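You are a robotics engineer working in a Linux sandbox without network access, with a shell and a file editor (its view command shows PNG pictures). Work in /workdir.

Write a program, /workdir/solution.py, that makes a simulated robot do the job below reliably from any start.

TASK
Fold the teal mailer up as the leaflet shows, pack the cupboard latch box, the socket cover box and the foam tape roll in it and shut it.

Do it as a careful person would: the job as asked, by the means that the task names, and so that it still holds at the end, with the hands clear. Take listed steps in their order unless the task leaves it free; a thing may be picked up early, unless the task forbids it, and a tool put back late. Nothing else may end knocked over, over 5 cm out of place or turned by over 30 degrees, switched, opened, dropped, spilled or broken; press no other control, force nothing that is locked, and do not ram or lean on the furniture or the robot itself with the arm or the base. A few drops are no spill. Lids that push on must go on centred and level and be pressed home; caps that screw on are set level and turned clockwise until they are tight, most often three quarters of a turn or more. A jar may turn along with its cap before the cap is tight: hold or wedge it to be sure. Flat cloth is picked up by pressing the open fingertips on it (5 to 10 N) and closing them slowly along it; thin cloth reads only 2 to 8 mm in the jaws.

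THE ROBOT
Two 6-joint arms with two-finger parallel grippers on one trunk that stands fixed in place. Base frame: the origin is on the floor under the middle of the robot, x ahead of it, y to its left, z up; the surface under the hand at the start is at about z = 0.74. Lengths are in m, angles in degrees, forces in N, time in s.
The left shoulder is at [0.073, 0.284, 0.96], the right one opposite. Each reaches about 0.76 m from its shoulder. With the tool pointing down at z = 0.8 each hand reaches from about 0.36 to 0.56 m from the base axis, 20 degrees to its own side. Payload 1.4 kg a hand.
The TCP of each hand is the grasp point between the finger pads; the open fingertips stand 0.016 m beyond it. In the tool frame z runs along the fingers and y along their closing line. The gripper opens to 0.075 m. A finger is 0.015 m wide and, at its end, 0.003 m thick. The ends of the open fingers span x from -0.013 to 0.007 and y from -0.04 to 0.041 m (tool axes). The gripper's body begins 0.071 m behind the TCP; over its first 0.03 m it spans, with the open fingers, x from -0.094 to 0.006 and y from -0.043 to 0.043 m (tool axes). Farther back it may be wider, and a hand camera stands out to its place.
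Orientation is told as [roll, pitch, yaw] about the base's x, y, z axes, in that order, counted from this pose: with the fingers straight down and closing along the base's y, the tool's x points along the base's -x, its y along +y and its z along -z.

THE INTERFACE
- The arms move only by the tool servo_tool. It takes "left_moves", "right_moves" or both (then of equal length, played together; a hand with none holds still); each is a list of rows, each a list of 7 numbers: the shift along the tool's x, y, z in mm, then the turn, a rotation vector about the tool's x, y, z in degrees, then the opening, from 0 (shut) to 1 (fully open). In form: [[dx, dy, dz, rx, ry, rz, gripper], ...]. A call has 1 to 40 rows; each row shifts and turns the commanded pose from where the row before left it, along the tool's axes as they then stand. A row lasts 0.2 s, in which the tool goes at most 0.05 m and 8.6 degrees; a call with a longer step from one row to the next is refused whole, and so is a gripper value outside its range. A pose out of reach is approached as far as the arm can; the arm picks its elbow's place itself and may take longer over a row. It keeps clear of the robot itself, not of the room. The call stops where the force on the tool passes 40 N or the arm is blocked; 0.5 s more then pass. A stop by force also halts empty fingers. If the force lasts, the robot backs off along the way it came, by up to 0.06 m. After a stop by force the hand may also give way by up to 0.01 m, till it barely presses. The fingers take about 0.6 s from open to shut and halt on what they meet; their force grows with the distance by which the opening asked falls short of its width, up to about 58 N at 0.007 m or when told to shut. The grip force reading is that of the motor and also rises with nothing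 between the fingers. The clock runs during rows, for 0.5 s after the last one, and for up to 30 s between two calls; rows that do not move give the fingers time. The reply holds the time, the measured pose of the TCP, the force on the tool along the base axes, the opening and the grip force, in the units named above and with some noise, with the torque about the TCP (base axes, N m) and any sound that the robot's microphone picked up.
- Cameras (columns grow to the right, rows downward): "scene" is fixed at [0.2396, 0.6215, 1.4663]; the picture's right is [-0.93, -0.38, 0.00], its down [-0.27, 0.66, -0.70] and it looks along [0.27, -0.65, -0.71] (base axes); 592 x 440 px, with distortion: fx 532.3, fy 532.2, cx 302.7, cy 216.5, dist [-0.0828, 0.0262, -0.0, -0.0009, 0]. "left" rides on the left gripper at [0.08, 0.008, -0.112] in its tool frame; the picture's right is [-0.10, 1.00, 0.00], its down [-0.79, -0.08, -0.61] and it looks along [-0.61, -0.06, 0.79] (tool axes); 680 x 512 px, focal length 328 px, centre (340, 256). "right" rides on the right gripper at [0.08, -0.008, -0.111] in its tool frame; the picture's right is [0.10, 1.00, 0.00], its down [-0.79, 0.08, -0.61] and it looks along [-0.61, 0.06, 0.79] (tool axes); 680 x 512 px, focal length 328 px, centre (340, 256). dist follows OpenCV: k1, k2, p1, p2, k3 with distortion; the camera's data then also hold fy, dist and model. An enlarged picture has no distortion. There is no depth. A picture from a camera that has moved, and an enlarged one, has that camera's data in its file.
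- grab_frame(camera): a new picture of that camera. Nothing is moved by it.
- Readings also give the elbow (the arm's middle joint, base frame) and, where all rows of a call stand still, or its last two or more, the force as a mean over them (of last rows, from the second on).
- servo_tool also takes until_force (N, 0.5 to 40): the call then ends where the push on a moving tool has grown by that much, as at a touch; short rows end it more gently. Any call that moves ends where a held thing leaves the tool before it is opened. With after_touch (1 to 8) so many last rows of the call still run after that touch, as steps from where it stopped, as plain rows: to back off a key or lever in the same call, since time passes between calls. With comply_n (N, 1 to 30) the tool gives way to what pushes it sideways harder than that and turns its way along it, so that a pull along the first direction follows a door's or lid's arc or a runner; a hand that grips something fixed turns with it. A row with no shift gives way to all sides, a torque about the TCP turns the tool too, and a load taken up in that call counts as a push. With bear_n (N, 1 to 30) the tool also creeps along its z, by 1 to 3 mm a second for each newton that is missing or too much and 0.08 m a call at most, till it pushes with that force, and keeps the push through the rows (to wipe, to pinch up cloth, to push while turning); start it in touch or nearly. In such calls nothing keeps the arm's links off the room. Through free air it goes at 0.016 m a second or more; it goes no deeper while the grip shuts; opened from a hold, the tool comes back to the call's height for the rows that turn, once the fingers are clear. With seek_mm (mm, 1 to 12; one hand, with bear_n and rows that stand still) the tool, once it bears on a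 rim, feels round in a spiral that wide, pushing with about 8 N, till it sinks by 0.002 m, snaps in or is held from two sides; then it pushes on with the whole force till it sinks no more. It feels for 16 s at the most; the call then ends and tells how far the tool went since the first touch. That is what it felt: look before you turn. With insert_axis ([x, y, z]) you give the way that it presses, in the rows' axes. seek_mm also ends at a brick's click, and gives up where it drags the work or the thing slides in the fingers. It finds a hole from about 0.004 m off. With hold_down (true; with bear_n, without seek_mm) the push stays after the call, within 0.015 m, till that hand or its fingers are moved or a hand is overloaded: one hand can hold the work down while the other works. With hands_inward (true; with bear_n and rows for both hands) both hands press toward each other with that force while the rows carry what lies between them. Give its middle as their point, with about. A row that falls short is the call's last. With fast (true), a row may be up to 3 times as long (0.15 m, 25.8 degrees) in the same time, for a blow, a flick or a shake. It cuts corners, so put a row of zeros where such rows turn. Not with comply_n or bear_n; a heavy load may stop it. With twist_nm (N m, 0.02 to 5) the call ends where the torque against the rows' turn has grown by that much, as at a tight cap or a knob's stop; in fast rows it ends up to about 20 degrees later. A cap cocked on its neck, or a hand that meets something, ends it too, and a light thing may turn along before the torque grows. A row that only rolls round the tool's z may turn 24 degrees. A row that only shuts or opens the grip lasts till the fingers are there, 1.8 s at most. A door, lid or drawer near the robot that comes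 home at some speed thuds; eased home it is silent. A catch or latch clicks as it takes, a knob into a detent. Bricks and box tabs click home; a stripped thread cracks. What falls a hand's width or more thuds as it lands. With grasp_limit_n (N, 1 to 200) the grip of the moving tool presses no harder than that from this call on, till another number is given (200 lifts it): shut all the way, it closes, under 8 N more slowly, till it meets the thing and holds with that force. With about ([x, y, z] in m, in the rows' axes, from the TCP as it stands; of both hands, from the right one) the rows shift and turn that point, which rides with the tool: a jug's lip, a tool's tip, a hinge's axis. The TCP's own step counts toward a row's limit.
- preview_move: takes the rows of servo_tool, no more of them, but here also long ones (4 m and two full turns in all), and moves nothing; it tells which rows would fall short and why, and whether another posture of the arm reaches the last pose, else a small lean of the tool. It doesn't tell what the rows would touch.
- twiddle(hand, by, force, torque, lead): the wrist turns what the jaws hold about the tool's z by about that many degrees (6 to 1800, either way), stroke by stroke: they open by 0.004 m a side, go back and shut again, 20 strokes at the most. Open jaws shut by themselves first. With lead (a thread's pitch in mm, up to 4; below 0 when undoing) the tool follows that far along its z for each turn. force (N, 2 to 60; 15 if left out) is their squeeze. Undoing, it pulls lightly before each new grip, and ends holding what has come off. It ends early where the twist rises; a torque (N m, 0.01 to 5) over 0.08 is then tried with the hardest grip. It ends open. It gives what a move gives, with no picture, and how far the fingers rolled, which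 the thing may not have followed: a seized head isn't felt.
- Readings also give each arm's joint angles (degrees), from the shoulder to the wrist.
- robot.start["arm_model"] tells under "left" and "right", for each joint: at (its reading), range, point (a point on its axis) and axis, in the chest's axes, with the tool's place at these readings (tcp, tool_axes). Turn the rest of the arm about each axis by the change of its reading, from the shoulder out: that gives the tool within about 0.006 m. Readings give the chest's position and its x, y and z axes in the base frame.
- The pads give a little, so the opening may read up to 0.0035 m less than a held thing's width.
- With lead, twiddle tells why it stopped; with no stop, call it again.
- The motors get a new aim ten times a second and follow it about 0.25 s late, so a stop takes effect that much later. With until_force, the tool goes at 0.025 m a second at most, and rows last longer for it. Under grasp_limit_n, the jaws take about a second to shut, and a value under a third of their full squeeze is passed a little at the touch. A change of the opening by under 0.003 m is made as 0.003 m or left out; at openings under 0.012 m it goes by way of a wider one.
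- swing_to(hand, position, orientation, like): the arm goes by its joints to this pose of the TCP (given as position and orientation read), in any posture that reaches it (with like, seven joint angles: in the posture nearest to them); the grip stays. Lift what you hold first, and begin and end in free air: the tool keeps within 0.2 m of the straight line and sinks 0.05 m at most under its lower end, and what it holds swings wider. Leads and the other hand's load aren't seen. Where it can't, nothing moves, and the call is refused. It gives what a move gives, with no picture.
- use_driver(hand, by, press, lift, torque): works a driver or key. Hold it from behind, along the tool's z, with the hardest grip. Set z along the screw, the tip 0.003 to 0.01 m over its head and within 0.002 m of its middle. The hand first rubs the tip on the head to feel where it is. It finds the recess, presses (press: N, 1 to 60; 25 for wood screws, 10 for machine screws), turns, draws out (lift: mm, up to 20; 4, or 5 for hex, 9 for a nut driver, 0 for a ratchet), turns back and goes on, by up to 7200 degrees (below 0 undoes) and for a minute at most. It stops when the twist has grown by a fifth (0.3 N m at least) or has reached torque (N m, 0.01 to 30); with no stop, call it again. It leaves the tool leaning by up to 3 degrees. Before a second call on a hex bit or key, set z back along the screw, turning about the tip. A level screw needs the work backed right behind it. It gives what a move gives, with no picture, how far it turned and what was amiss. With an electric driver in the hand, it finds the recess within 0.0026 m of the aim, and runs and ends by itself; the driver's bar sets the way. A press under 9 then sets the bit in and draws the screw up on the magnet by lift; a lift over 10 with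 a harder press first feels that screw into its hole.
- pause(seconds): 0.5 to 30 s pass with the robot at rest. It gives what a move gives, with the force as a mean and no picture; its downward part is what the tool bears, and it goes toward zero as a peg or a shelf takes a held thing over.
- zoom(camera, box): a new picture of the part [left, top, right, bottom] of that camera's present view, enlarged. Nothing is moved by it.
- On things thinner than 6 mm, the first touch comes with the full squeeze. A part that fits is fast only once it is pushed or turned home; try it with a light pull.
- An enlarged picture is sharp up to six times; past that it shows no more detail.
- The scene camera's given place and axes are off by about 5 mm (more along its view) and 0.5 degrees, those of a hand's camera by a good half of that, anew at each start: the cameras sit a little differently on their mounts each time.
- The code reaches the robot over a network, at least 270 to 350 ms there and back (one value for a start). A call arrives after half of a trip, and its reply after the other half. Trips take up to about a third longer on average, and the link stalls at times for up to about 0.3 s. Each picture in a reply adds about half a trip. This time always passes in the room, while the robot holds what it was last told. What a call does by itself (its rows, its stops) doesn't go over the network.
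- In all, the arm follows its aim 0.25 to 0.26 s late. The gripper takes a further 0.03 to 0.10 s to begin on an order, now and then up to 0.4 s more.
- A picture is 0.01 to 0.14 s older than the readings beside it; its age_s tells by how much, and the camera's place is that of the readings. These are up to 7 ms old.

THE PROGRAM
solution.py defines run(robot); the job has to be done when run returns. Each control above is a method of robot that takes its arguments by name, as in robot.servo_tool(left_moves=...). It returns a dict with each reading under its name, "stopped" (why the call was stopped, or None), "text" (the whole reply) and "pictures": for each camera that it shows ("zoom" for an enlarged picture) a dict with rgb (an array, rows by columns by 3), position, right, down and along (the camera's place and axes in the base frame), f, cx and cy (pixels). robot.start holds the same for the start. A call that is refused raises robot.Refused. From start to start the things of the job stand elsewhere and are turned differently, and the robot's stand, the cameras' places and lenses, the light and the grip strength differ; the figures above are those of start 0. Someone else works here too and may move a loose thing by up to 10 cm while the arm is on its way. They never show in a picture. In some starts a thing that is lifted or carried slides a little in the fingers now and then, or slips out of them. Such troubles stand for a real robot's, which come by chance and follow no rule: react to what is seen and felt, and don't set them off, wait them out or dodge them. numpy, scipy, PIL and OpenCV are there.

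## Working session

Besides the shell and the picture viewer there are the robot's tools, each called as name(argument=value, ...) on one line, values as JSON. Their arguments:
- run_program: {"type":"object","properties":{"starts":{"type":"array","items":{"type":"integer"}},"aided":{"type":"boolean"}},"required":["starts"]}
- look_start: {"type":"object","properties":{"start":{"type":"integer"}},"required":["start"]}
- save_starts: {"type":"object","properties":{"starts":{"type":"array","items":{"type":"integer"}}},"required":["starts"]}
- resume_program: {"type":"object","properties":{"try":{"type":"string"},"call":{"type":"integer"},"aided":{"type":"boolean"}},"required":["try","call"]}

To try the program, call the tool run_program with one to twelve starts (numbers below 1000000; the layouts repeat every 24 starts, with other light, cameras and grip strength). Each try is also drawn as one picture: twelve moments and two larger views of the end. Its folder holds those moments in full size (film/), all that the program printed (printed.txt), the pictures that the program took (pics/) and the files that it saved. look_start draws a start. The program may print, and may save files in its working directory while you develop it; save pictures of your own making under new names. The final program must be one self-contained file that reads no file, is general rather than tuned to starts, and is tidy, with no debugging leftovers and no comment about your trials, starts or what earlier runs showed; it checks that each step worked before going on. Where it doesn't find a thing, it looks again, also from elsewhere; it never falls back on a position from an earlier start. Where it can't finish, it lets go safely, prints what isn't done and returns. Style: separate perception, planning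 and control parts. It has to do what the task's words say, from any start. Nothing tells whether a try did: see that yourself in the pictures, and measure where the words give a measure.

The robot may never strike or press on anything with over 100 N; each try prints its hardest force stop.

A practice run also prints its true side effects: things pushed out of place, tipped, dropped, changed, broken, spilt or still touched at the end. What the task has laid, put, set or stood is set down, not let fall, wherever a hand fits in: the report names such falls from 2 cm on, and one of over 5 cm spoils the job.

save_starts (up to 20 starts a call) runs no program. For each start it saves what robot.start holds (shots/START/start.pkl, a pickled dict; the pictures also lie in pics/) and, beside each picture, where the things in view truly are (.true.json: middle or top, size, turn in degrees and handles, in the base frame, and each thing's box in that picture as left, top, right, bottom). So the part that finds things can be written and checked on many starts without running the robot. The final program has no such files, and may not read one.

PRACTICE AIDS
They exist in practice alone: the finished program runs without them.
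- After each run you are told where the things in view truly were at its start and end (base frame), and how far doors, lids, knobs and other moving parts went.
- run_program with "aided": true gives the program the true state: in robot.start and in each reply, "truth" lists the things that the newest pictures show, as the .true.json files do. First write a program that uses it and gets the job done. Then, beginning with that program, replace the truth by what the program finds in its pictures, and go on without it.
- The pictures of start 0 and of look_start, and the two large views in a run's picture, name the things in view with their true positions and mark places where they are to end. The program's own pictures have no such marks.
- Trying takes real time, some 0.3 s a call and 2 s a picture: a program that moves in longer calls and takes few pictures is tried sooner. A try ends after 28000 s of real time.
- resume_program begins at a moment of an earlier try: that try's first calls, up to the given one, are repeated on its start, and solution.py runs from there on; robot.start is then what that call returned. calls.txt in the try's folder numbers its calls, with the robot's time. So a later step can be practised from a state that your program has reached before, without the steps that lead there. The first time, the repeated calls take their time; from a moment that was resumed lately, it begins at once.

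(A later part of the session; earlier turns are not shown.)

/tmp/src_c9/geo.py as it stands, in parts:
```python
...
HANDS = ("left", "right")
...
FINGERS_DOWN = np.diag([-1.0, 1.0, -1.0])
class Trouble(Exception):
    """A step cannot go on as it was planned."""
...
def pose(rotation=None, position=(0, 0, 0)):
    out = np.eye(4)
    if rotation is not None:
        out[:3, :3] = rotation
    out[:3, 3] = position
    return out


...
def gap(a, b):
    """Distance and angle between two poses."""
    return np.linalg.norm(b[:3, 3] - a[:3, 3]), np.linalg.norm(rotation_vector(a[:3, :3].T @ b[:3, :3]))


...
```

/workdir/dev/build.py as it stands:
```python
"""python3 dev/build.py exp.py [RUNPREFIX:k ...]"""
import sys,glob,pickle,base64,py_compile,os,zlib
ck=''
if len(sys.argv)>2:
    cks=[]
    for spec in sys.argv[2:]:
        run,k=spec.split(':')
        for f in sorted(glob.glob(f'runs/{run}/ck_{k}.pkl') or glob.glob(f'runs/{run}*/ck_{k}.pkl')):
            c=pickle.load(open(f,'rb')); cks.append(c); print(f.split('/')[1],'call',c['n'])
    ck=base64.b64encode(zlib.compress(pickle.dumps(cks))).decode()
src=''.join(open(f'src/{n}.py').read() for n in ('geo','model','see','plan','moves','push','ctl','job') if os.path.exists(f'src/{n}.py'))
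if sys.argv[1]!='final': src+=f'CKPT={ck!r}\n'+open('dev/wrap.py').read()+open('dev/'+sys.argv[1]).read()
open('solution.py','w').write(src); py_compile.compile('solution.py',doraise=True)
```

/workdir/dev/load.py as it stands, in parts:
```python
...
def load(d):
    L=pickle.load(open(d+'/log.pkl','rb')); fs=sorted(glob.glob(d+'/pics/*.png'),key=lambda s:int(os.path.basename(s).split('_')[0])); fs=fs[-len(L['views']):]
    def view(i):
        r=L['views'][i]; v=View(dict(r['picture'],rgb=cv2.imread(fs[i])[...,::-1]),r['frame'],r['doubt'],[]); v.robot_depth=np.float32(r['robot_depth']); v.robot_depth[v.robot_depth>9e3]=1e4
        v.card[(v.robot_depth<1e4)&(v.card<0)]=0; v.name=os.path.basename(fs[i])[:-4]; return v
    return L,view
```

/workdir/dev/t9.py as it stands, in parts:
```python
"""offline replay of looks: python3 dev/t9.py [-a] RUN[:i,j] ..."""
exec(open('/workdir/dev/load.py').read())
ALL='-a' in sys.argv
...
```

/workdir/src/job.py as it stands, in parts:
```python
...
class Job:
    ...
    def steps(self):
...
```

```bash
cd /workdir; for s in 10 17; do echo "#### $s"; sed -n '/== 6/,$p' runs/066_start$s/log.txt | cut -c1-200 | head -95; done
```

```text
#### 10
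431 == 6 set both walls upright
455   lag 291 l at [-1. 10. 19.] short by [-10.  -1.  -1.]
455   peek v69 w=0.0 tip=[ 9. 11. 20.] front=86 back=140 lid=9 LBE=-7 RBE=-7 x=408 y=-51 yaw=90
468 look#15 n298 l3 1.2s [405. -48.  92.] back=83 front=78 lid=9 ERR lid=-5
482   peek v73 w=0.0 tip=[-4.  5. 24.] front=141 back=86 lid=8 LFE=-10 RFE=-10 x=405 y=-27 yaw=92
495 look#16 n311 r3 1.2s [404. -24.  92.] back=83 front=85 lid=8
499 CK 7 312
499 == 7 turn the mailer to the front
510 look#17 n321 r1 0.0s [404. -22.  93.] 
517   grip right 2.5
525 look#18 n331 r2 0.1s [410.  -0.  23.] 
537 look#19 n337 l2 0.1s [410.  -1.  23.] 
544   grip left 2.5
551 look#20 n347 l2 0.1s [407.   1.   0.] 
553 CK 8 348
553 == 8 fold the four ears in
558 look#21 n351 l1 0.0s [409.   4.   1.] 
565   lag 355 l at [ 7. 38.  2.] short by [ 9. -5.  6.]
569 look#22 n358 r1 0.0s [406.  -0.   0.] 
590 look#23 n367 r2 0.5s [407.  -1.   0.] RFE=97 front=77
594 look#24 n370 r1 0.0s [407.   1.   0.] 
603   lag 374 r at [ 39. -54.  20.] short by [-11.   0.  -9.]
615 look#25 n379 r2 0.5s [407.  -1.   0.] RBE=99 back=64
629 look#26 n386 r1 0.1s [409.  -0.  -0.] 
636   lag 390 r at [  7. -38.   2.] short by [6. 4. 6.]
640 look#27 n393 l1 0.1s [405.   3.   0.] 
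660 look#28 n402 l2 1.0s [405.   4.  -0.] LFE=99 front=71
666 look#29 n405 l1 0.1s [404.   4.  -0.]  ERR x=-4
686 look#30 n414 l2 0.4s [406.   4.   0.] LBE=97 back=65
689 CK 9 415
689 == 9 roll the left side wall
717 look#31 n434 l1 0.2s [404.   4.  -0.] back=83 front=86 ERR x=-4
731 look#32 n442 l2 0.5s [405.   3.   0.] LO=-0 LI=5 ERR LI=14 LT=-12
731   fallback
742   grip left 2.5
749   lag 449 l at [-12. 103. 134.] short by [-3. -9. -3.]
752 look#33 n453 l2 0.5s [407.   2.   0.] LO=38 LI=6 ERR LI=8
752   fallback
769   peek v103 w=13.5 tip=[26. 89. 23.] LO=90 LI=106 LBE=92 LT=69 LFE=92 RBE=98 RFE=97 back=83 front=85 lid=6 x=409
773   ~ 462 heard: click, click
773   lag 462 l at [27. 89. 15.] short by [ 8. -5.  3.]
773   peek v104 w=10.7 tip=[18. 94. 12.] LO=90 LI=89 LBE=90 LT=90 LFE=90 RBE=98 RFE=97 back=87 front=88 lid=6 x=409
777   peek v105 w=10.7 tip=[26. 91. 21.] LO=90 LI=89 LBE=90 LT=90 LFE=90 RBE=98 RFE=97 back=87 front=88 lid=6 x=409
782 look#34 n471 l2 0.1s [409.   0.   0.] 
785 CK 10 472
785 == 10 roll the right side wall
794 look#35 n479 l1 0.0s [408.   3.   0.] 
801   lag 483 l at [ 7. 38.  2.] short by [11. -8.  6.]
817 look#36 n494 r1 0.1s [406.   1.  -1.] back=89
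827   lag 498 r at [   0. -201.   64.] short by [ -2. -15.  -1.]
831 look#37 n502 r2 0.8s [405.  -1.  -2.] RO=-0 RI=13 ERR RI=10 RT=-8
831   fallback
842   grip right 2.5
849   lag 509 r at [ -12. -103.  134.] short by [-4.  8. -4.]
878 TROUBLE 523 the mailer is not to be made out
878 look#38 n523 r6 6.3s [405.  -1.  -2.] RO=38 RI=12
878   fallback
897   lag 529 r at [ 27. -91.  15.] short by [  1.  -7. -10.]
897   peek v118 w=25.5 tip=[ 25. -84.  25.] RI=66 RO=90 RBE=92 RT=96 RFE=91 LI=89 LO=90 LFE=90 LBE=90 front=88 LT=90 back=89 x=407 y=3
901   peek v119 w=21.0 tip=[ 21. -90.  16.] RI=87 RO=90 RBE=92 RT=80 RFE=91 LI=89 LO=90 LFE=90 LBE=90 front=88 LT=90 back=89 x=407 y=3
904   peek v120 w=20.5 tip=[ 21. -90.  15.] RI=88 RO=90 RBE=92 RT=80 RFE=91 LI=89 LO=90 LFE=90 LBE=90 front=88 LT=90 back=89 x=407 y=3
907   peek v121 w=20.0 tip=[ 21. -90.  15.] RI=90 RO=90 RBE=92 RT=79 RFE=91 LI=89 LO=90 LFE=90 LBE=90 front=88 LT=90 back=89 x=407 y=3
910   peek v122 w=19.5 tip=[ 20. -91.  15.] RI=91 RO=90 RBE=92 RT=78 RFE=91 LI=89 LO=90 LFE=90 LBE=90 front=88 LT=90 back=89 x=407 y=3
915   lag 544 r at [ 27. -88.  15.] short by [ 0. -1. -9.]
915   peek v123 w=16.3 tip=[ 27. -87.  24.] RI=100 RO=90 RBE=92 RT=72 RFE=91 LI=89 LO=90 LFE=90 LBE=90 front=88 LT=90 back=89 x=407 y=3
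919 look#39 n550 r2 0.6s [407.   2.  -1.] RO=52 RT=55 RI=57 ERR RFE=7 RBE=9
919   fallback
934   ~ 556 stopped in row 13 (left hand): the force on the tool passed its limit at 40 N (the readings are from after the stop); the commanded pose is now the measured one
934 TROUBLE 556 a move was stopped: stopped in row 13 (left hand): the force on the tool passed its limit at 40 N (the readings are from after the stop); the commanded pose is now the measured one
937   lag 559 r at [-16. -83. 116.] short by [6. 1. 7.]
939   lag 561 l at [-47.  51. 104.] short by [ 8. -3.  9.]
946 look#40 n568 l3 1.1s [412.  23.   5.] RO=39 RT=3 RI=48 ERR RI=-5 RT=7 RFE=-4
952 look#41 n571 l1 0.0s [414.  24.   4.] 
963   lag 577 r at [  -0. -261.   67.] short by [9. 1. 3.]
974   ~ 581 stopped in row 22 (right hand): the force on the tool passed its limit at 40 N (the readings are from after the stop); the commanded pose is now the measured one
974 TROUBLE 581 a move was stopped: stopped in row 22 (right hand): the force on the tool passed its limit at 40 N (the readings are from after the stop); the commanded pose is now the measured one
980   lag 586 l at [-47.  51. 104.] short by [ 8. -4.  9.]
994 look#42 n596 l4 4.8s [418.  47.   4.] RO=53 RT=20 RI=74
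994 TROUBLE 596 could not lock the right side wall
994 FAILED in 10 
#### 17
425 == 6 set both walls upright
437   lag 297 l at [105.  10.  45.] short by [ 6.  6. -9.]
440   lag 299 l at [18. 10. 46.] short by [ 5.  5. -8.]
445   peek v72 w=0.0 tip=[ 0.  6. 26.] back=141 front=80 lid=13 LBE=-8 RBE=-8 x=382 y=-44 yaw=92
459   lag 305 l at [105.  10.  45.] short by [ 6.  4. -8.]
459 look#18 n308 l3 0.7s [379. -42.  93.] back=85 front=77 lid=11
462   lag 310 l at [105.  10.  45.] short by [ 6.  5. -9.]
466   lag 312 l at [18. 10. 46.] short by [ 6.  4. -8.]
470   lag 314 r at [ 1. 10. 19.] short by [ 7.  0. -6.]
470   lag 314 l at [82. 10. 28.] short by [  7.   6. -10.]
470   peek v76 w=0.0 tip=[-7. 10. 25.] back=88 front=142 lid=11 LFE=-9 RFE=-9 x=380 y=-26 yaw=94
484   lag 318 l at [105.  10.  45.] short by [ 6.  6. -7.]
484 look#19 n321 r3 0.6s [377. -22.  93.] back=85 front=86 lid=11 ERR LFE=4
491   lag 325 l at [18. 10. 46.] short by [ 7.  4. -9.]
496   lag 327 r at [ 2. 10. 16.] short by [  3.   1. -14.]
496   lag 327 l at [82. 10. 28.] short by [ 7.  6. -9.]
496   peek v80 w=0.0 tip=[-2.  9. 30.] front=145 back=82 lid=11 LFE=-17 RFE=-17 x=379 y=-12 yaw=92
509   lag 331 l at [105.  10.  45.] short by [ 7.  3. -5.]
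509 look#20 n334 r3 0.7s [377. -12.  92.] back=84 front=89 lid=11 ERR LFE=13 RFE=12
509   fallback
513 CK 7 335
513 == 7 turn the mailer to the front
528   lag 343 l at [-53.  28. 118.] short by [  3.   5. -15.]
528 look#21 n345 l2 0.1s [376. -12.  92.] 
531   lag 347 l at [-54.  28.  43.] short by [  7.   6. -17.]
535   grip left 2.8
540   lag 350 l at [-54.  28.  43.] short by [ -5.   7. -10.]
543 look#22 n356 l3 0.2s [375.  -1.   1.] 
546 look#23 n361 l3 0.2s [375.  -1.   1.] 
550   lag 363 l at [-55.  28.  43.] short by [ -6.   8. -10.]
554   grip left 2.8
557   lag 366 l at [-55.  28.  43.] short by [ -4.   6. -11.]
560 look#24 n372 l3 0.1s [409.   1.   0.] 
563 CK 8 373
563 == 8 fold the four ears in
567 look#25 n376 l1 0.1s [413.   3.   0.] 
570   lag 378 l at [ 7. 38. 15.] short by [ -6.   6. -10.]
574   lag 380 l at [ 7. 38.  2.] short by [8. 2. 4.]
578 look#26 n383 r1 0.0s [411.   1.  -0.] 
586   lag 387 r at [-31. -57.  20.] short by [ 9. -2. -2.]
599 look#27 n392 r2 0.5s [410.   1.   0.] RFE=97 front=78
603 look#28 n395 r1 0.1s [409.   3.   0.] 
611   lag 399 r at [ 39. -54.  20.] short by [-9.  2. -9.]
623 look#29 n404 r2 0.5s [410.   1.   0.] RBE=94 back=65
629   lag 406 l at [-47.  51. 104.] short by [-7.  5. -7.]
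636 look#30 n411 r1 0.1s [413.   3.  -0.] 
643   lag 415 r at [  7. -38.   2.] short by [9. 5. 6.]
647   lag 417 l at [-88. 186.  44.] short by [-6.  6. -3.]
647 look#31 n418 l1 0.1s [409.   5.  -0.] 
649   lag 420 l at [-88. 131.  19.] short by [-7.  2. -7.]
655   lag 422 l at [-34.  57.  20.] short by [ 2.  9. -8.]
667 look#32 n427 l2 0.5s [411.   6.   0.] LFE=95 front=76
672   lag 429 l at [ 80. 186.  44.] short by [-5.  4. -8.]
672 look#33 n430 l1 0.0s [409.   4.   0.] 
674   lag 432 l at [ 80. 131.  19.] short by [-6.  6. -7.]
680   lag 434 l at [45. 54. 20.] short by [-12.   3. -10.]
692 look#34 n439 l2 0.5s [411.   5.   0.] LBE=101 back=63
695 CK 9 440
695 == 9 roll the left side wall
698   lag 442 l at [132. 150.  65.] short by [ -7.   4. -11.]
700   lag 444 l at [132.  80.  48.] short by [-5.  4. -7.]
706   lag 448 l at [ 91. 150.  65.] short by [-5.  5. -9.]
711   lag 450 l at [-92. 150.  65.] short by [-7.  6. -6.]
713   lag 452 l at [-92.  80.  48.] short by [-7.  6. -8.]
715   lag 454 l at [-62.  80.  48.] short by [ 1.  5. -9.]
722   lag 458 l at [ -0. 236.  64.] short by [-6.  5. -6.]
722 look#35 n459 l1 0.3s [409.   5.  -0.] back=85 front=89
724   lag 461 l at [  0. 236.  14.] short by [-7.  7. -5.]
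732   lag 463 l at [  0. 201.  64.] short by [-5. 16. -5.]
735   lag 465 l at [ -0. 268.  30.] short by [-6.  6. -4.]
735 look#36 n467 l2 0.5s [410.   4.   1.] LO=-0 LI=18 ERR LI=4
745   ~ 472 stopped in row 1 (right hand): the force on the tool passed its limit at 40 N (the readings are from after the stop); the commanded pose is now the measured one
745 TROUBLE 472 a move was stopped: stopped in row 1 (right hand): the force on the tool passed its limit at 40 N (the readings are from after the stop); the commanded pose is now the measured one
749   lag 474 l at [-61. 307. 174.] short by [-21.  24.   1.]
751   lag 476 r at [-47. -51. 104.] short by [10.  7. 10.]
763   lag 483 l at [-41. -32. 135.] short by [ 37. -31.  26.]
783   lag 489 l at [  0.  73. 129.] short by [ -8.  15. -14.]
783 TROUBLE 490 the mailer is not to be made out
783 look#37 n490 l6 10.6s [410.   4.   1.] LO=15 LI=63 ERR LI=-48 LT=-12 LO=23 back=21 RFE=14 x=140 y=21 yaw=82
783   fallback
791   lag 492 l at [-311.  125.  174.] short by [12. -6. -7.]
791 TROUBLE 492 a pose is out of the right arm's reach
808   lag 502 l at [-23. -90. 196.] short by [-42. -21. -18.]
813   ~ 505 stopped in row 8 (left hand): the held thing left the tool; the commanded pose is now the measured one
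813 TROUBLE 505 a move was stopped: stopped in row 8 (left hand): the held thing left the tool; the commanded pose is now the measured one
813 look#38 n505 l5 5.2s [270. -17. -81.]  ERR LI=42 LT=8 LO=-42 front=-5 back=-4 RBE=34 y=165 yaw=-61
813   fallback
824 look#39 n511 r2 0.7s [ 304. -166.  -30.]  ERR RO=-5 RT=4
828   preview 514 right hand would fall short: row 4, 5, 6 (row 4: the arm would meet the robot's body; short by 0.017 m and 0.0 degrees; no clear posture reaches the l
828 TROUBLE 514 the right arm would meet the robot or a joint's end
835 look#40 n519 l3 0.1s [ 305. -168.  -30.]  ERR RO=-5 RT=5 RI=4
842 look#41 n523 r2 0.8s [ 305. -168.  -30.]  ERR RO=-4 RT=5
842   preview 524 right hand would fall short: row 4, 5, 6 (row 4: the arm would meet the robot's body; short by 0.017 m and 0.0 degrees; no clear posture reaches the l
842 TROUBLE 524 the right arm would meet the robot or a joint's end
850 look#42 n529 l3 0.1s [ 306. -169.  -30.]  ERR RO=-4 RT=5 RI=4
```

```bash
cd /workdir; cat dev/load.py dev/m.py; sed -n '1,/== 6/p' runs/066_start17/log.txt | cut -c1-220 | tail -42
```

```text
import pickle,glob,sys,os,time
exec(''.join(open(f'/workdir/src/{n}.py').read() for n in ('geo','model','see','plan','moves','push','ctl') if os.path.exists(f'/workdir/src/{n}.py')))
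np.set_printoptions(linewidth=200,suppress=True,precision=1)
def load(d):
    L=pickle.load(open(d+'/log.pkl','rb')); fs=sorted(glob.glob(d+'/pics/*.png'),key=lambda s:int(os.path.basename(s).split('_')[0])); fs=fs[-len(L['views']):]
    def view(i):
        r=L['views'][i]; v=View(dict(r['picture'],rgb=cv2.imread(fs[i])[...,::-1]),r['frame'],r['doubt'],[]); v.robot_depth=np.float32(r['robot_depth']); v.robot_depth[v.robot_depth>9e3]=1e4
        v.card[(v.robot_depth<1e4)&(v.card<0)]=0; v.name=os.path.basename(fs[i])[:-4]; return v
    return L,view
"""montage: python3 dev/m.py RUN cols scale name..."""
import sys,glob,os
from PIL import Image,ImageDraw
run=sys.argv[1]
run=sorted(glob.glob('runs/*'),key=lambda s:int(os.path.basename(s).split('_')[0]))[-1] if run=='-' else glob.glob(f'runs/{run}*')[0]
cols=int(sys.argv[2]); sc=float(sys.argv[3])
fs=[]
for n in sys.argv[4:]:
    if ':' in n:
        a,b=n.split(':'); al=sorted(glob.glob(f'{run}/pics/*.png'),key=lambda s:int(os.path.basename(s).split('_')[0])); fs+=al[int(a) if a else None:int(b) if b else None]
    elif n.isdigit(): fs+=sorted(glob.glob(f'{run}/pics/{int(n):03d}_*.png'))
    else: fs+=sorted(glob.glob(f'{run}/{n}'))
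ims=[Image.open(f).convert('RGB') for f in fs]
w=int(max(i.width for i in ims)*sc); h=int(max(i.height for i in ims)*sc)
out=Image.new('RGB',(w*cols,h*((len(ims)+cols-1)//cols)))
for k,(f,i) in enumerate(zip(fs,ims)):
    i=i.resize((int(i.width*sc),int(i.height*sc)),Image.LANCZOS).point(lambda v:int(255*(v/255)**0.75)); ImageDraw.Draw(i).text((3,3),os.path.basename(f)[:-4],fill='yellow'); out.paste(i,(w*(k%cols),h*(k//cols)))
out.save('dev/a.png'); print(run,len(fs))
159   grip right 51.1
171 sight v33 socket True [ 264. -490.] 6 err [-4. -0.] 2 z 0.748
174 sight v34 cupboa True [439. 301.] 162 err [-2.  3.] -2 z 0.749
176 sight v35 cupboa True [439. 301.] 164 err [-2.  3.] 0 z 0.749
181   grip left 47.6
190 sight v36 cupboa True [386. 493.] -180 err [-2.  7.] 0 z 0.749
192 CK 3 148
192 == 3 lay the blank sideways
199 look#0 n155 l3 0.1s [ 454.  -10. -145.] 
210 look#1 n161 r2 0.1s [ 445.   76. -173.] 
220 look#2 n167 r2 0.1s [436. 139. 171.] 
232 look#3 n173 r2 0.1s [377. 161. 144.] 
250 look#4 n181 l2 0.1s [385.  79. 112.] 
263 look#5 n189 r2 0.1s [375.  96. 108.] 
276 look#6 n197 l2 0.1s [366.  93. 109.] 
290 look#7 n203 l2 0.1s [373.  30.  98.] 
293 CK 4 204
293 == 4 raise the front wall
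297 look#8 n207 l1 0.0s [373.  25.  98.] 
300   preview 210 left hand would fall short: row 11, 12, 13 (row 11: the arm would meet the robot's body; short by 0.011 m and 2.0 degrees; no clear posture reaches th
300   preview 211 left hand would fall short: row 11, 12 (row 11: the arm would meet the robot's body; short by 0.01 m and 2.0 degrees; no clear posture reaches the las
300   preview 212 left hand would fall short: row 12 (row 12: the arm would meet the robot's body; short by 0.012 m and 2.0 degrees; no clear posture reaches the last p
308 look#9 n217 r1 0.0s [373.  26.  98.] 
310   preview 220 left hand would fall short: row 1, 2, 3, 4, 5 (row 1: the arm would meet the robot's body; short by 0.008 m and 1.0 degrees; another posture of the ar
310   preview 221 left hand would fall short: row 1, 2, 3, 4, 5 (row 1: the arm would meet the robot's body; short by 0.004 m and 1.0 degrees; another posture of the ar
320 look#10 n227 r2 0.2s [374.  25.  98.] front=8
345 look#11 n238 r2 0.2s [374.  28.  98.] front=75
347 CK 5 239
347 == 5 raise the back wall
351   lag 241 l at [ 60.  52. 105.] short by [ 5.  4. -6.]
356 look#12 n246 r1 0.0s [374.  27.  98.] 
363   grip right 2.4
369 look#13 n256 r2 0.1s [379. -25.  94.] 
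372 look#14 n260 r2 0.1s [378. -25.  94.] 
382 look#15 n267 l1 0.0s [376. -24.  93.] 
384   lag 269 l at [290.  10.  14.] short by [ 6.  6. -3.]
396 look#16 n275 l2 0.6s [377. -24.  94.] back=-0 lid=9
408   lag 279 l at [34. 10. 55.] short by [  5.   5. -15.]
417   lag 282 l at [105.  10.  45.] short by [ 6.  5. -8.]
423 look#17 n288 l4 2.2s [378. -24.  94.] back=57 lid=9 flap=-1
425 CK 6 289
425 == 6 set both walls upright
```

```bash
cd /workdir; cat src/geo.py | sed -n 60,165p; cat dev/mock.py
```

```text
def inverse(frame):
    return pose(frame[:3, :3].T, -frame[:3, :3].T @ frame[:3, 3])


def apply(frame, points):
    return np.asarray(points, float) @ frame[:3, :3].T + frame[:3, 3]


def shifted(frame, shift):
    return pose(frame[:3, :3], frame[:3, 3] + shift)


def rotation_vector(rotation):
    return np.degrees(Rotation.from_matrix(rotation).as_rotvec())


def twist(six):
    """Pose from a shift and a rotation vector."""
    return pose(cv2.Rodrigues(np.radians(np.array(six[3:6], float)))[0], six[:3])


def on_table(x, y, yaw):
    return pose(turn("z", yaw), (x, y, TABLE_Z))


def heading(frame):
    return np.degrees(np.arctan2(frame[1, 0], frame[0, 0]))


def between(a, b, share):
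    step = rotation_vector(a[:3, :3].T @ b[:3, :3]) * share
    return pose(a[:3, :3] @ twist([0, 0, 0, *step])[:3, :3], a[:3, 3] + share * (b[:3, 3] - a[:3, 3]))


def gap(a, b):
    """Distance and angle between two poses."""
    return np.linalg.norm(b[:3, 3] - a[:3, 3]), np.linalg.norm(rotation_vector(a[:3, :3].T @ b[:3, :3]))


def orthonormal(columns):
    u, _, v = np.linalg.svd(np.array(columns, float).T)
    return u @ v


def generators(points, axes):
    """Generators of the turns about lines, each given by a point and a unit axis."""
    out = np.zeros((len(points), 4, 4))
    out[:, :3, :3] = np.cross(np.eye(3), axes[:, None])
    out[:, :3, 3] = np.cross(points, axes)
    return out


def turned(lines, angles):
    """The motions that turn about those lines by these angles."""
    angles = np.radians(angles)[:, None, None]
    return np.eye(4) + np.sin(angles) * lines + (1 - np.cos(angles)) * (lines @ lines)


def rotated(frames, vectors):
    """Each vector turned by its own frame."""
    return np.einsum("nij,nj->ni", frames[:, :3, :3], vectors)


class Kinematics:
    """One arm's six turning joints, from the model that the robot gives."""

    USED = [0, 1, 3, 4, 5, 6]

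    def __init__(self, start, hand):
        model = start["arm_model"][hand]
        chest = pose(orthonormal(start["chest axes"]), 1000 * np.array(start["chest position"]))
        self.zero = np.array(model["at"])[self.USED]
        self.limits = np.array(model["range"])[self.USED]
        self.points = apply(chest, 1000 * np.array(model["point"])[self.USED])
        self.axes = np.array([chest[:3, :3] @ unit(a) for a in np.array(model["axis"])[self.USED]])
        self.tool = chest @ pose(orthonormal(model["tool_axes"]), 1000 * np.array(model["tcp"]))
        self.generators = generators(self.points, self.axes)

    def move_base(self, shift):
        self.points, self.tool = self.points + shift, shifted(self.tool, shift)
        self.generators = generators(self.points, self.axes)

    def chain(self, angles):
        """The tool's pose, and a point and the axis of each joint."""
        frames = turned(self.generators, angles - self.zero)
        for index in range(1, 6):
            frames[index] = frames[index - 1] @ frames[index]
        return frames[5] @ self.tool, rotated(frames, self.points) + frames[:, :3, 3], rotated(frames, self.axes)

    def forward(self, angles):
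        return self.chain(angles)[0]

    def solve(self, goal, guess):
        """Joint angles for a tool pose, and by how many mm they miss it."""
        angles, weight = np.array(guess, float), np.array([1, 1, 1, 200, 200, 200.0])
        for _ in range(40):
            tool, points, axes = self.chain(angles)
            error = np.r_[goal[:3, 3] - tool[:3, 3], cv2.Rodrigues(goal[:3, :3] @ tool[:3, :3].T)[0].ravel()] * weight
            if np.linalg.norm(error) < 0.05:
                break
            jacobian = np.vstack([np.cross(axes, tool[:3, 3] - points).T, axes.T]) * weight[:, None]
            step = np.degrees(np.linalg.solve(jacobian.T @ jacobian + 10 * np.eye(6), jacobian.T @ error))
            angles = np.clip(angles + step * min(1, 25 / np.abs(step).max()), *self.limits.T)
        return angles, np.linalg.norm(error)

"""offline check of solution.py with a kinematic robot: python3 dev/mock.py START... | ck RUNPREFIX k"""
import sys,pickle,json,os,glob,numpy as np,cv2,types,zlib,base64
M=types.ModuleType('sol'); sys.modules['sol']=M; G=M.__dict__; G['MOCK']=True; exec(compile(open('solution.py').read(),'solution.py','exec'),G); globals().update({k:v for k,v in G.items() if not k.startswith('__')})
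EDGE=[170,290,330,240,220,280,220,190,200,210,210,220,330,140,160,190,170,170,300,220,210,220,220,270]
QUIET='-q' in sys.argv; args=[a for a in sys.argv[1:] if a!='-q']
class Mock:
    class Refused(Exception): pass
    def __init__(s,st):
        s.st=st; s.start=pickle.load(open(f'shots/{st}/start.pkl','rb')); t=json.load(open(f'shots/{st}/pics/000_scene.true.json')); s.T={x['name']:x for x in (t if isinstance(t,list) else t['things'])}; s.t=0; s.w={h:75 for h in HANDS}; s.first=dict(s.start)
    def reply(s,text=''):
        r={'stopped':None,'text':text,'time':round(s.t,1)}
        for h in HANDS:
            a=G['JOB'].rig[h]; T=shifted(a.kinematics.forward(a.posture),-a.shift)
            r[h+'_position']=T[:3,3]/1000; r[h+'_orientation']=Rotation.from_matrix(T[:3,:3]@FINGERS_DOWN).as_euler('xyz',degrees=True); r[h+'_joint angles']=np.insert(a.posture,2,0); r[h+'_width']=(49 if G['STEP'] in(2,11) and a.opening==0 else a.opening)/1000
        return r
    def preview_move(s,**k): assert all(len(m)<=40 for m in k.values()); s.t+=.4; return {'text':'ok'}
    def pause(s,seconds): s.t+=seconds; return s.reply()
    def servo_tool(s,left_moves=None,right_moves=None,**k):
        R={h:m for h,m in(('left',left_moves),('right',right_moves)) if m}; n=len(next(iter(R.values()))); s.t+=n*.2+.9; text=''
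        for h,m in R.items():
            if any(np.linalg.norm(r[:3])>50 or np.linalg.norm(r[3:6])>8.6 for r in m): print('   !!! ROW TOO LONG',h,G['STEP'])
            a=G['JOB'].rig[h]
            if G['STEP'] in(9,10) and a.contact[2]<-70 and a.push[2]<-10: text='heard: click, click'
        return s.reply(text)
_row=Arm.aim_at; low={}
def row(a,goal,push,opening,c):
    r=_row(a,goal,push,opening,c); job=G['JOB']; o=job.rig[other(a.hand)]; q=a.posture+a.offsets; T,J,_=a.kinematics.chain(q); To,Jo,_=o.kinematics.chain(o.posture+o.offsets)
    P=np.vstack(hand_parts(T,opening)+link_parts(J)[1:]); Q=np.vstack(hand_parts(To,o.opening)+link_parts(Jo)[1:]); m=np.minimum(a.posture-a.kinematics.limits[:,0],a.kinematics.limits[:,1]-a.posture)
    B=np.vstack(hand_parts(T,opening)[2:]); items=[i.distance(P) for i in job.handler.items if i.place is not None and G['STEP'] not in(2,11) and i.place[2,3]<741]
    for k,v,lim in (('arms',cKDTree(Q).query(P)[0].min(),15),(f'J{m.argmin()+1}',m.min(),3),('elbow',q[2],25),('miss',-gap(T,goal)[0],-2),('stand',np.maximum(P[:,0]-165,P[:,2]-900).min(),0),('body',B[:,2].min()-740,8),('item',min(items+[99]),12)):
        if v<lim: key=(G['STEP'],a.hand[0],k); low[key]=min(low.get(key,99),round(v))
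    return r
Arm.aim_at=row
def prepare(job,first):
    if first: return first
    m=G['ROBOT']._r; t=m.T['teal mailer']; room=job.rig.room; room.mailer=Mailer([t['centre'][0]*1000,t['centre'][1]*1000,t['yaw']+90]); p=m.first['pictures']['scene']
    room.table=Table([View(p,camera_frame(p),(1,1),[q for a in job.rig.arms.values() for q in a.parts()])],room.mailer); room.table.front=EDGE[m.st]+8; room.table.left=max(room.table.left,490); room.table.right=min(room.table.right,-490)
    for i in job.handler.items: t=m.T[i.name]; i.place=on_table(t['centre'][0]*1000,t['centre'][1]*1000,t['yaw'])
    G['STEP']=0; job.rig.rest(); return 2
def snap(bench,hand):
    if bench.mailer['back']==4: bench.room.mailer=bench.mailer.but({'back':4.1})
G['PREPARE']=prepare; G['SNAP']=snap
if QUIET: G['say']=lambda *a,loud=False: print('  ',G['ROBOT'].last['time'],*a) if loud else None
if args[0]=='ck':
    for f in sorted(glob.glob(f'runs/{args[1]}*/ck_{args[2]}.pkl')):
        c=pickle.load(open(f,'rb')); G['CKPT']=base64.b64encode(zlib.compress(pickle.dumps([c]))); m=Mock(0); job=G['Loader']; G['ROBOT']=None; G['JOB']=G['Loader'](G['io'].BytesIO(c['job'])).load(); G['STEP']=0; m.t=c['time']; m.start=m.reply(); low.clear(); print(f); G['run'](m); print(low)
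else:
    for st in map(int,args): low.clear(); G['CKPT']=''; print('start',st); G['run'](Mock(st)); print('  ',' '.join(f'{k[0]}{k[1]}:{k[2]}={v}' for k,v in low.items()))
```

```bash
cd /workdir; cat > dev/c.py <<'E'
"""python3 dev/c.py RUN a b : calls with forces and command-read gaps"""
import sys; exec(open('/workdir/dev/load.py').read())
L=pickle.load(open(glob.glob(f'/workdir/runs/{sys.argv[1]}')[0]+'/log.pkl','rb'))
for n,c in L['calls'].items():
    if int(sys.argv[2])<=n<=int(sys.argv[3]):
        r=c['reply']; a=c['args']; s=f"{n} t{r['time']:.0f} "+' '.join(f"{k[0]}{len(v)}" if k.endswith('moves') else f'{k}={v}' for k,v in a.items())
        for h in HANDS:
            m=c['arms'][h]; R=pose(Rotation.from_euler('xyz',r[h+'_orientation'],degrees=True).as_matrix()@FINGERS_DOWN,1000*np.array(r[h+'_position'])+m['shift'])
            s+=f" | {h[0]} F{np.array(r[h+'_wrist_force']).round()}={np.linalg.norm(r[h+'_wrist_force']):.0f} P{np.linalg.norm(m['push']):.0f} d{(m['command'][:3,3]-R[:3,3]).round()} {gap(m['command'],R)[1]:.0f}° w{1000*r[h+'_width']:.0f}"
        print(s.replace('.',' ').replace('   ',' ').replace('  ',' '),*(['TEXT',r['text']] if len(sys.argv)>4 else []))
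E
python3 dev/c.py 066_start17 207 246;  python3 dev/c.py 066_start17 455 476
```

```text
209 t300 l6 | l F[-4 3 3 ]=6 P0 d[ 2 -1 -1 ] 0° w0 | r F[ 2 0 -0 ]=2 P0 d[0 0 2 ] 0° w0
214 t305 l12 | l F[-3 1 17 ]=17 P16 d[-46 50 -47 ] 15° w0 | r F[ 1 -1 -1 ]=2 P0 d[0 0 2 ] 0° w0
216 t308 r10 | l F[-1 -1 16 ]=16 P16 d[-45 50 -47 ] 15° w0 | r F[-0 -0 1 ]=1 P0 d[ 1 2 -2 ] 0° w40
219 t310 r4 | l F[-1 0 17 ]=17 P16 d[-45 51 -47 ] 15° w0 | r F[-1 -1 2 ]=2 P0 d[-2 0 -4 ] 1° w40
223 t317 r23 l23 | l F[-2 7 17 ]=18 P19 d[-34 23 -37 ] 9° w0 | r F[ -2 -21 4 ]=22 P17 d[-5 78 25 ] 18° w41
225 t320 r13 l13 | l F[-1 2 18 ]=18 P18 d[-52 58 -52 ] 17° w0 | r F[-9 -0 2 ]=9 P0 d[ 1 0 -2 ] 0° w40
229 t323 r1 | l F[-1 0 16 ]=16 P18 d[-52 58 -52 ] 17° w0 | r F[-3 -1 -0 ]=4 P0 d[ 1 -0 -1 ] 0° w40
231 t328 r23 | l F[-0 1 17 ]=17 P18 d[-52 58 -52 ] 17° w0 | r F[ 2 1 -1 ]=2 P0 d[0 0 2 ] 0° w40
233 t334 r23 | l F[-1 2 16 ]=16 P18 d[-52 58 -52 ] 17° w0 | r F[-1 -3 3 ]=5 P4 d[-2 4 -5 ] 0° w0
234 t341 seconds=6 | l F[-0 0 16 ]=16 P18 d[-52 58 -52 ] 17° w0 | r F[-1 -2 3 ]=4 P4 d[-2 4 -6 ] 1° w0
236 t345 r13 | l F[-1 1 17 ]=17 P18 d[-52 58 -52 ] 17° w0 | r F[ 5 -0 -2 ]=5 P0 d[0 2 3 ] 0° w0
239 t347 seconds=0 5 | l F[-0 1 16 ]=16 P18 d[-52 58 -52 ] 17° w0 | r F[ 1 -0 -1 ]=2 P0 d[0 2 3 ] 0° w0
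241 t351 l12 | l F[ 4 -3 -1 ]=5 P0 d[-5 4 -6 ] 2° w0 | r F[ 0 0 -1 ]=1 P0 d[0 2 3 ] 0° w0
243 t354 l10 | l F[-8 -1 -3 ]=9 P0 d[-0 2 0 ] 2° w0 | r F[ 1 0 -1 ]=1 P0 d[0 2 3 ] 0° w0
245 t356 r7 | l F[-3 0 -0 ]=3 P0 d[-1 3 0 ] 2° w0 | r F[-3 -3 -1 ]=4 P0 d[-0 1 -2 ] 0° w44
456 t718 l7 | l F[-1 -1 -1 ]=2 P0 d[-3 6 -1 ] 2° w0 | r F[ 0 -1 26 ]=26 P26 d[-97 -74 -67 ] 25° w0
458 t722 l14 | l F[-1 0 2 ]=2 P0 d[-5 5 -7 ] 3° w40 | r F[ 0 0 25 ]=25 P26 d[-97 -74 -67 ] 25° w0
461 t724 l4 | l F[-7 1 1 ]=7 P0 d[-7 6 -6 ] 2° w40 | r F[ 0 -0 25 ]=25 P26 d[-97 -74 -67 ] 25° w0
463 t732 l32 | l F[-1 3 1 ]=3 P6 d[ -4 -12 -1 ] 2° w40 | r F[ 0 0 25 ]=25 P26 d[-97 -74 -67 ] 25° w0
465 t735 l12 | l F[-9 -6 4 ]=11 P0 d[-6 6 -3 ] 2° w0 | r F[ 0 -1 25 ]=25 P26 d[-97 -74 -67 ] 25° w0
469 t739 l7 | l F[ 2 3 -2 ]=4 P0 d[-4 6 0 ] 2° w45 | r F[ 1 -0 26 ]=26 P26 d[-97 -74 -67 ] 25° w0
471 t744 l19 | l F[ 1 0 -2 ]=2 P0 d[-5 4 1 ] 2° w12 | r F[ 0 -1 25 ]=25 P26 d[-97 -74 -67 ] 25° w0
472 t745 l1 grasp_limit_n=25 | l F[-1 0 0 ]=1 P0 d[-8 -2 7 ] 2° w2 | r F[-4 -1 6 ]=7 P26 d[-113 -84 -80 ] 30° w0
474 t749 l12 | l F[ 1 -3 -5 ]=6 P0 d[-20 21 1 ] 9° w3 | r F[0 3 3 ]=4 P0 d[ 10 -22 -3 ] 5° w0
476 t751 r7 | l F[ 2 -1 -1 ]=3 P0 d[ 15 -16 -0 ] 6° w2 | r F[ 2 2 -3 ]=4 P0 d[9 7 9 ] 5° w0
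```

```bash
cd /workdir; python3 - <<'E'
import pickle
L=pickle.load(open('runs/066_start17/log.pkl','rb'))
for n in (214,223,472): print(n,L['calls'][n]['reply']['text'][-700:],'\n')
print([(i,v['n']) for i,v in enumerate(L['views']) if 455<v['n']<492])
E
sed -n '470,474p' runs/066_start17/calls.txt | cut -c1-300; grep -n "swing_to" dev/*.py | head -5; python3 dev/m.py 066_start17 3 0.6 -22:-16
```

```text
214 t_orientation: [-30.0, -15.0, 14.7]
left_wrist_force: [-2.6, 0.7, 16.7]
left_torque: [-0.05, 0.06, 0.08]
left_width: 0.0
left_grip_force: 38.1
left_joint angles: [35.5, 29.4, 0.0, 133.5, -15.1, 81.4, 48.6]
left_elbow: [0.182, 0.2129, 1.19]
right_position: [0.3444, -0.3098, 0.929]
right_orientation: [-1.4, 0.3, 0.7]
right_wrist_force: [1.3, -0.9, -0.8]
right_torque: [-0.01, 0.02, 0.0]
right_width: 0.0
right_grip_force: 41.6
right_joint angles: [-0.9, 13.6, 0.0, 101.1, 65.7, 91.4, -1.6]
right_elbow: [0.1421, -0.3011, 1.2169]
left joints allow a turn about the tool's z of: [0.0, -70.0]
chest position: [-0.0002, -0.0, 0.9601]
chest axes: [[1.0, 0.0, 0.0002], [0.0, 1.0, 0.0], [-0.0002, 0.0, 1.0]] 

223 _torque: [0.03, 0.1, -0.05]
left_width: 0.0
left_grip_force: 38.1
left_joint angles: [35.6, 29.3, 0.0, 133.6, -15.8, 81.1, 48.7]
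left_elbow: [0.1811, 0.213, 1.19]
right_position: [0.3573, -0.0708, 0.794]
right_orientation: [12.1, -1.0, 9.1]
right_wrist_force: [-2.2, -21.1, 4.5]
right_torque: [-0.25, -0.14, 0.16]
right_width: 0.0413
right_grip_force: 7.9
right_joint angles: [30.3, 37.4, 0.0, 99.8, 37.4, 79.1, 21.6]
right_elbow: [0.216, -0.2089, 1.17]
left joints allow a turn about the tool's z of: [170.0, -70.0]
right joints allow a turn about the tool's z of: [90.0, -20.0]
chest position: [-0.0003, -0.0002, 0.9601]
chest axes: [[1.0, 0.0, 0.0002], [0.0, 1.0, 0.0002], [-0.0002, -0.0002, 1.0]] 

472 .175]
right_position: [0.419, -0.0307, 0.763]
right_orientation: [9.8, -33.1, -5.7]
right_wrist_force: [-4.4, -1.2, 5.5]
right_mean force: [0.05, -1.0, 25.37]
right_torque: [0.14, -0.08, -0.04]
right_width: 0.0
right_grip_force: 0.1
right_joint angles: [39.1, 37.0, 0.0, 113.3, -1.7, 104.9, 37.6]
right_elbow: [0.1989, -0.1869, 1.171]
left joints allow a turn about the tool's z of: [130.0, -110.0]
chest position: [-0.0001, -0.0, 0.9601]
chest axes: [[1.0, 0.0, 0.0], [0.0, 1.0, 0.0], [0.0, 0.0, 1.0]]
stops so far: 1, the hardest at 40 N
stopped in row 1 (right hand): the force on the tool passed its limit at 40 N (the readings are from after the stop); the commanded pose is now the measured one 

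[(109, 459), (110, 466), (111, 467), (112, 479), (113, 480), (114, 481), (115, 484), (116, 487), (117, 490)]
470 739.5 s preview_move
471 744.1 s servo_tool
472 745.2 s servo_tool
473 745.5 s preview_move
474 748.8 s servo_tool
runs/066_start17 6
```

View /workdir/dev/a.png

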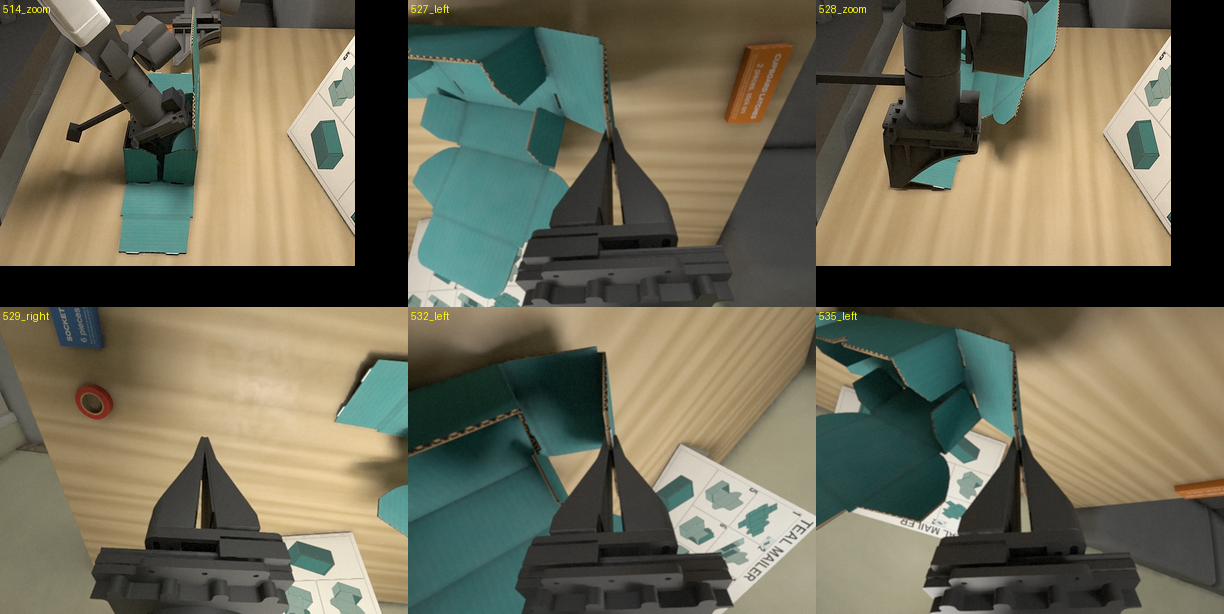

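```bash
cd /workdir; python3 - <<'E'
import pickle,glob,numpy as np
# force readings of a holder over all 066 runs, and all stops
for d in sorted(glob.glob('runs/066*')):
    L=pickle.load(open(d+'/log.pkl','rb')); prev=None
    for n,c in L['calls'].items():
        r=c['reply']
        if r['stopped']:
            print(d[9:],n,r['stopped'][:75],{k:(len(v) if k.endswith('moves') else v) for k,v in c['args'].items()},[ (h[0],np.round(r[h+'_wrist_force']).tolist(),r.get(h+'_mean force'),r[h+'_grip_force'],np.round(prev[h+'_wrist_force']).tolist(),prev[h+'_grip_force']) for h in('left','right')])
        prev=r
E
```

```text
start10 183 stopped in row 18 (right hand): the force on the tool passed its limit at 4 {'right_moves': 33} [('l', [-1.0, 0.0, -1.0], None, 37.6, [2.0, -0.0, 0.0], 37.8), ('r', [-5.0, 2.0, 2.0], None, 0.1, [1.0, 2.0, -1.0], 43.1)]
start10 556 stopped in row 13 (left hand): the force on the tool passed its limit at 40 {'right_moves': 21} [('l', [1.0, -0.0, 1.0], None, 0.1, [2.0, -2.0, 25.0], 43.2), ('r', [-1.0, 0.0, -1.0], None, 2.1, [4.0, -1.0, -5.0], 0.3)]
start10 581 stopped in row 22 (right hand): the force on the tool passed its limit at 4 {'right_moves': 32} [('l', [-0.0, 0.0, 1.0], None, 0.0, [0.0, -0.0, 23.0], 0.1), ('r', [-2.0, -4.0, 3.0], None, 0.8, [8.0, -5.0, -2.0], 0.2)]
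start12 164 stopped in row 15 (right hand): the force on the tool passed its limit at 4 {'right_moves': 27} [('l', [-0.0, -1.0, -1.0], None, 41.9, [3.0, -0.0, -0.0], 42.1), ('r', [3.0, 0.0, -0.0], None, 0.0, [0.0, -1.0, 2.0], 42.2)]
start17 472 stopped in row 1 (right hand): the force on the tool passed its limit at 40 {'left_moves': 1, 'grasp_limit_n': 25} [('l', [-1.0, 0.0, 0.0], [-1.6, 0.86, -1.01], 50.4, [1.0, 0.0, -2.0], 0.2), ('r', [-4.0, -1.0, 6.0], [0.05, -1.0, 25.37], 0.1, [0.0, -1.0, 25.0], 36.3)]
start17 505 stopped in row 8 (left hand): the held thing left the tool; the commanded p {'left_moves': 21} [('l', [-1.0, 0.0, 3.0], None, 3.9, [2.0, -0.0, 3.0], 28.6), ('r', [-1.0, 0.0, -0.0], None, 0.2, [1.0, -1.0, -1.0], 0.1)]
start4 127 stopped in row 3 (left hand): the held thing left the tool; the commanded p {'left_moves': 3} [('l', [8.0, 2.0, -2.0], None, 0.1, [-0.0, -0.0, -0.0], 24.5), ('r', [1.0, -0.0, 1.0], None, 0.0, [0.0, 0.0, -1.0], 0.1)]
```

```bash
cd /workdir; cat > /tmp/dbg.py <<'E'
def run(robot):
    _t=Trouble.__init__
    def t(s,*a): _t(s,*a); traceback.print_stack(limit=7)
    Trouble.__init__=t
    steps(robot,7)
E
cp /tmp/dbg.py dev/dbg.py; python3 dev/build.py dbg.py; python3 dev/mock.py ck 066_start9 7 2>&1 | head -24; grep -n "^33[8-9]\|^34[0-5]" runs/066_start9/calls.txt; python3 dev/c.py 066_start9 330 349
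python3 - <<'E'
import pickle
for r,a,b in (('066_start22',255,290),('066_start2',270,305)):
    L=pickle.load(open(f'runs/{r}/log.pkl','rb'))
    print([(i,v['n']) for i,v in enumerate(L['views']) if a<v['n']<b], len(L['views']))
E
ls runs/066_start22/pics | wc -l
```

```text
  File "solution.py", line 2076, in carry
    bench.ensure("slide the mailer to its place", lambda: np.all(np.less(gap(self.mailer.place, goal), (distance, angle))), slide, tries=5)
  File "solution.py", line 1814, in ensure
    action(attempt)
  File "solution.py", line 2063, in slide
    bench.approach(hand, Waypoint(for_hand(hand, backed(wall_pinches(self.mailer)[index], 75)), opening=45))
  File "solution.py", line 1745, in approach
    self.go(hand, point)
  File "solution.py", line 1741, in go
    self.rig.travel(hand, point.tool, point.opening)
  File "solution.py", line 1569, in travel
    raise Trouble(f"a pose is out of the {hand} arm's reach")
  File "solution.py", line 2463, in t
    def t(s,*a): _t(s,*a); traceback.print_stack(limit=7)
  File "solution.py", line 2076, in carry
    bench.ensure("slide the mailer to its place", lambda: np.all(np.less(gap(self.mailer.place, goal), (distance, angle))), slide, tries=5)
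  File "solution.py", line 1814, in ensure
    action(attempt)
  File "solution.py", line 2063, in slide
    bench.approach(hand, Waypoint(for_hand(hand, backed(wall_pinches(self.mailer)[index], 75)), opening=45))
  File "solution.py", line 1745, in approach
    self.go(hand, point)
  File "solution.py", line 1741, in go
    self.rig.travel(hand, point.tool, point.opening)
338:338 552.2 s pause
339:339 552.5 s preview_move
340:340 553.7 s servo_tool
341:341 554.0 s preview_move
342:342 555.2 s servo_tool
343:343 555.6 s preview_move
344:344 559.1 s servo_tool
345:345 559.4 s preview_move
330 t535 l19 r19 | l F[-4 4 17 ]=18 P14 d[-17 15 -65 ] 13° w0 | r F[-1 -0 0 ]=1 P0 d[-0 -2 -3 ] 0° w0
332 t544 seconds=8 | l F[-3 3 16 ]=16 P14 d[-16 16 -64 ] 13° w0 | r F[-1 0 1 ]=2 P0 d[-0 -2 -3 ] 0° w0
334 t549 l15 r15 | l F[-8 -5 4 ]=10 P0 d[-1 1 -3 ] 0° w0 | r F[-2 2 -0 ]=3 P0 d[ 3 -2 1 ] 1° w0
338 t552 seconds=0 5 | l F[-2 -1 1 ]=2 P0 d[-1 1 -3 ] 0° w0 | r F[-1 0 -0 ]=1 P0 d[ 2 -2 1 ] 1° w0
340 t554 l2 | l F[-4 -4 2 ]=6 P0 d[-2 1 -3 ] 0° w0 | r F[-1 -0 0 ]=1 P0 d[ 2 -2 1 ] 1° w0
342 t555 r2 | l F[-2 -1 1 ]=2 P0 d[-2 1 -3 ] 0° w0 | r F[-3 3 0 ]=4 P0 d[ 3 -2 3 ] 1° w0
344 t559 l13 | l F[4 0 2 ]=5 P0 d[-3 -0 1 ] 1° w0 | r F[-1 -0 -2 ]=2 P0 d[ 3 -2 2 ] 1° w0
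346 t563 r13 | l F[ 1 0 -0 ]=1 P0 d[-3 -0 1 ] 1° w0 | r F[ 0 0 -2 ]=2 P0 d[ 1 -4 2 ] 1° w0
[(65, 256), (66, 257), (67, 264), (68, 271), (69, 272), (70, 280), (71, 281), (72, 282), (73, 285), (74, 288)] 98
[(66, 276), (67, 277), (68, 289), (69, 293), (70, 294), (71, 295), (72, 298), (73, 301), (74, 304)] 83
202
```

```bash
cd /workdir; python3 dev/m.py 066_start22 3 0.65 70:76; cp dev/a.png dev/b.png; python3 dev/m.py 066_start2 3 0.65 69:75; python3 dev/c.py 066_start22 258 283 | cut -c1-150
```

```text
runs/066_start22 6
runs/066_start2 6
259 t372 r6 | l F[ 2 0 -1 ]=2 P0 d[ 1 -1 1 ] 0° w0 | r F[-5 -3 1 ]=6 P0 d[-2 2 0 ] 0° w0
261 t376 r13 | l F[1 0 0 ]=1 P0 d[ 1 -1 1 ] 0° w0 | r F[-1 0 18 ]=18 P20 d[-48 -45 -51 ] 14° w0
263 t378 l4 | l F[ 4 -0 -1 ]=4 P0 d[-1 -0 -2 ] 0° w40 | r F[-0 1 19 ]=19 P20 d[-48 -45 -51 ] 14° w0
266 t380 l4 | l F[-0 0 2 ]=2 P0 d[-2 -1 -2 ] 0° w40 | r F[-0 -0 20 ]=20 P20 d[-48 -45 -51 ] 14° w0
268 t388 l34 | l F[1 7 1 ]=7 P7 d[ -0 -28 5 ] 7° w40 | r F[-0 -0 20 ]=20 P20 d[-48 -45 -51 ] 14° w0
270 t392 l13 | l F[ 3 -0 -2 ]=4 P0 d[-1 -1 0 ] 0° w0 | r F[ 0 -2 19 ]=19 P20 d[-48 -45 -51 ] 14° w0
274 t395 l1 | l F[ 4 4 -3 ]=6 P0 d[ 0 -0 2 ] 0° w0 | r F[-1 -0 20 ]=20 P20 d[-48 -45 -51 ] 14° w0
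276 t404 l40 | l F[-3 16 12 ]=20 P3 d[ -5 -20 -22 ] 4° w0 | r F[ 0 -3 20 ]=20 P20 d[-49 -40 -51 ] 14° w0
277 t411 seconds=6 | l F[-4 15 11 ]=18 P3 d[ -5 -19 -22 ] 4° w0 | r F[ 0 -3 20 ]=20 P20 d[-49 -40 -51 ] 14° w0
279 t414 l8 | l F[6 2 0 ]=6 P0 d[ -2 2 -10 ] 2° w0 | r F[-1 -2 20 ]=20 P20 d[-49 -40 -51 ] 14° w0
```

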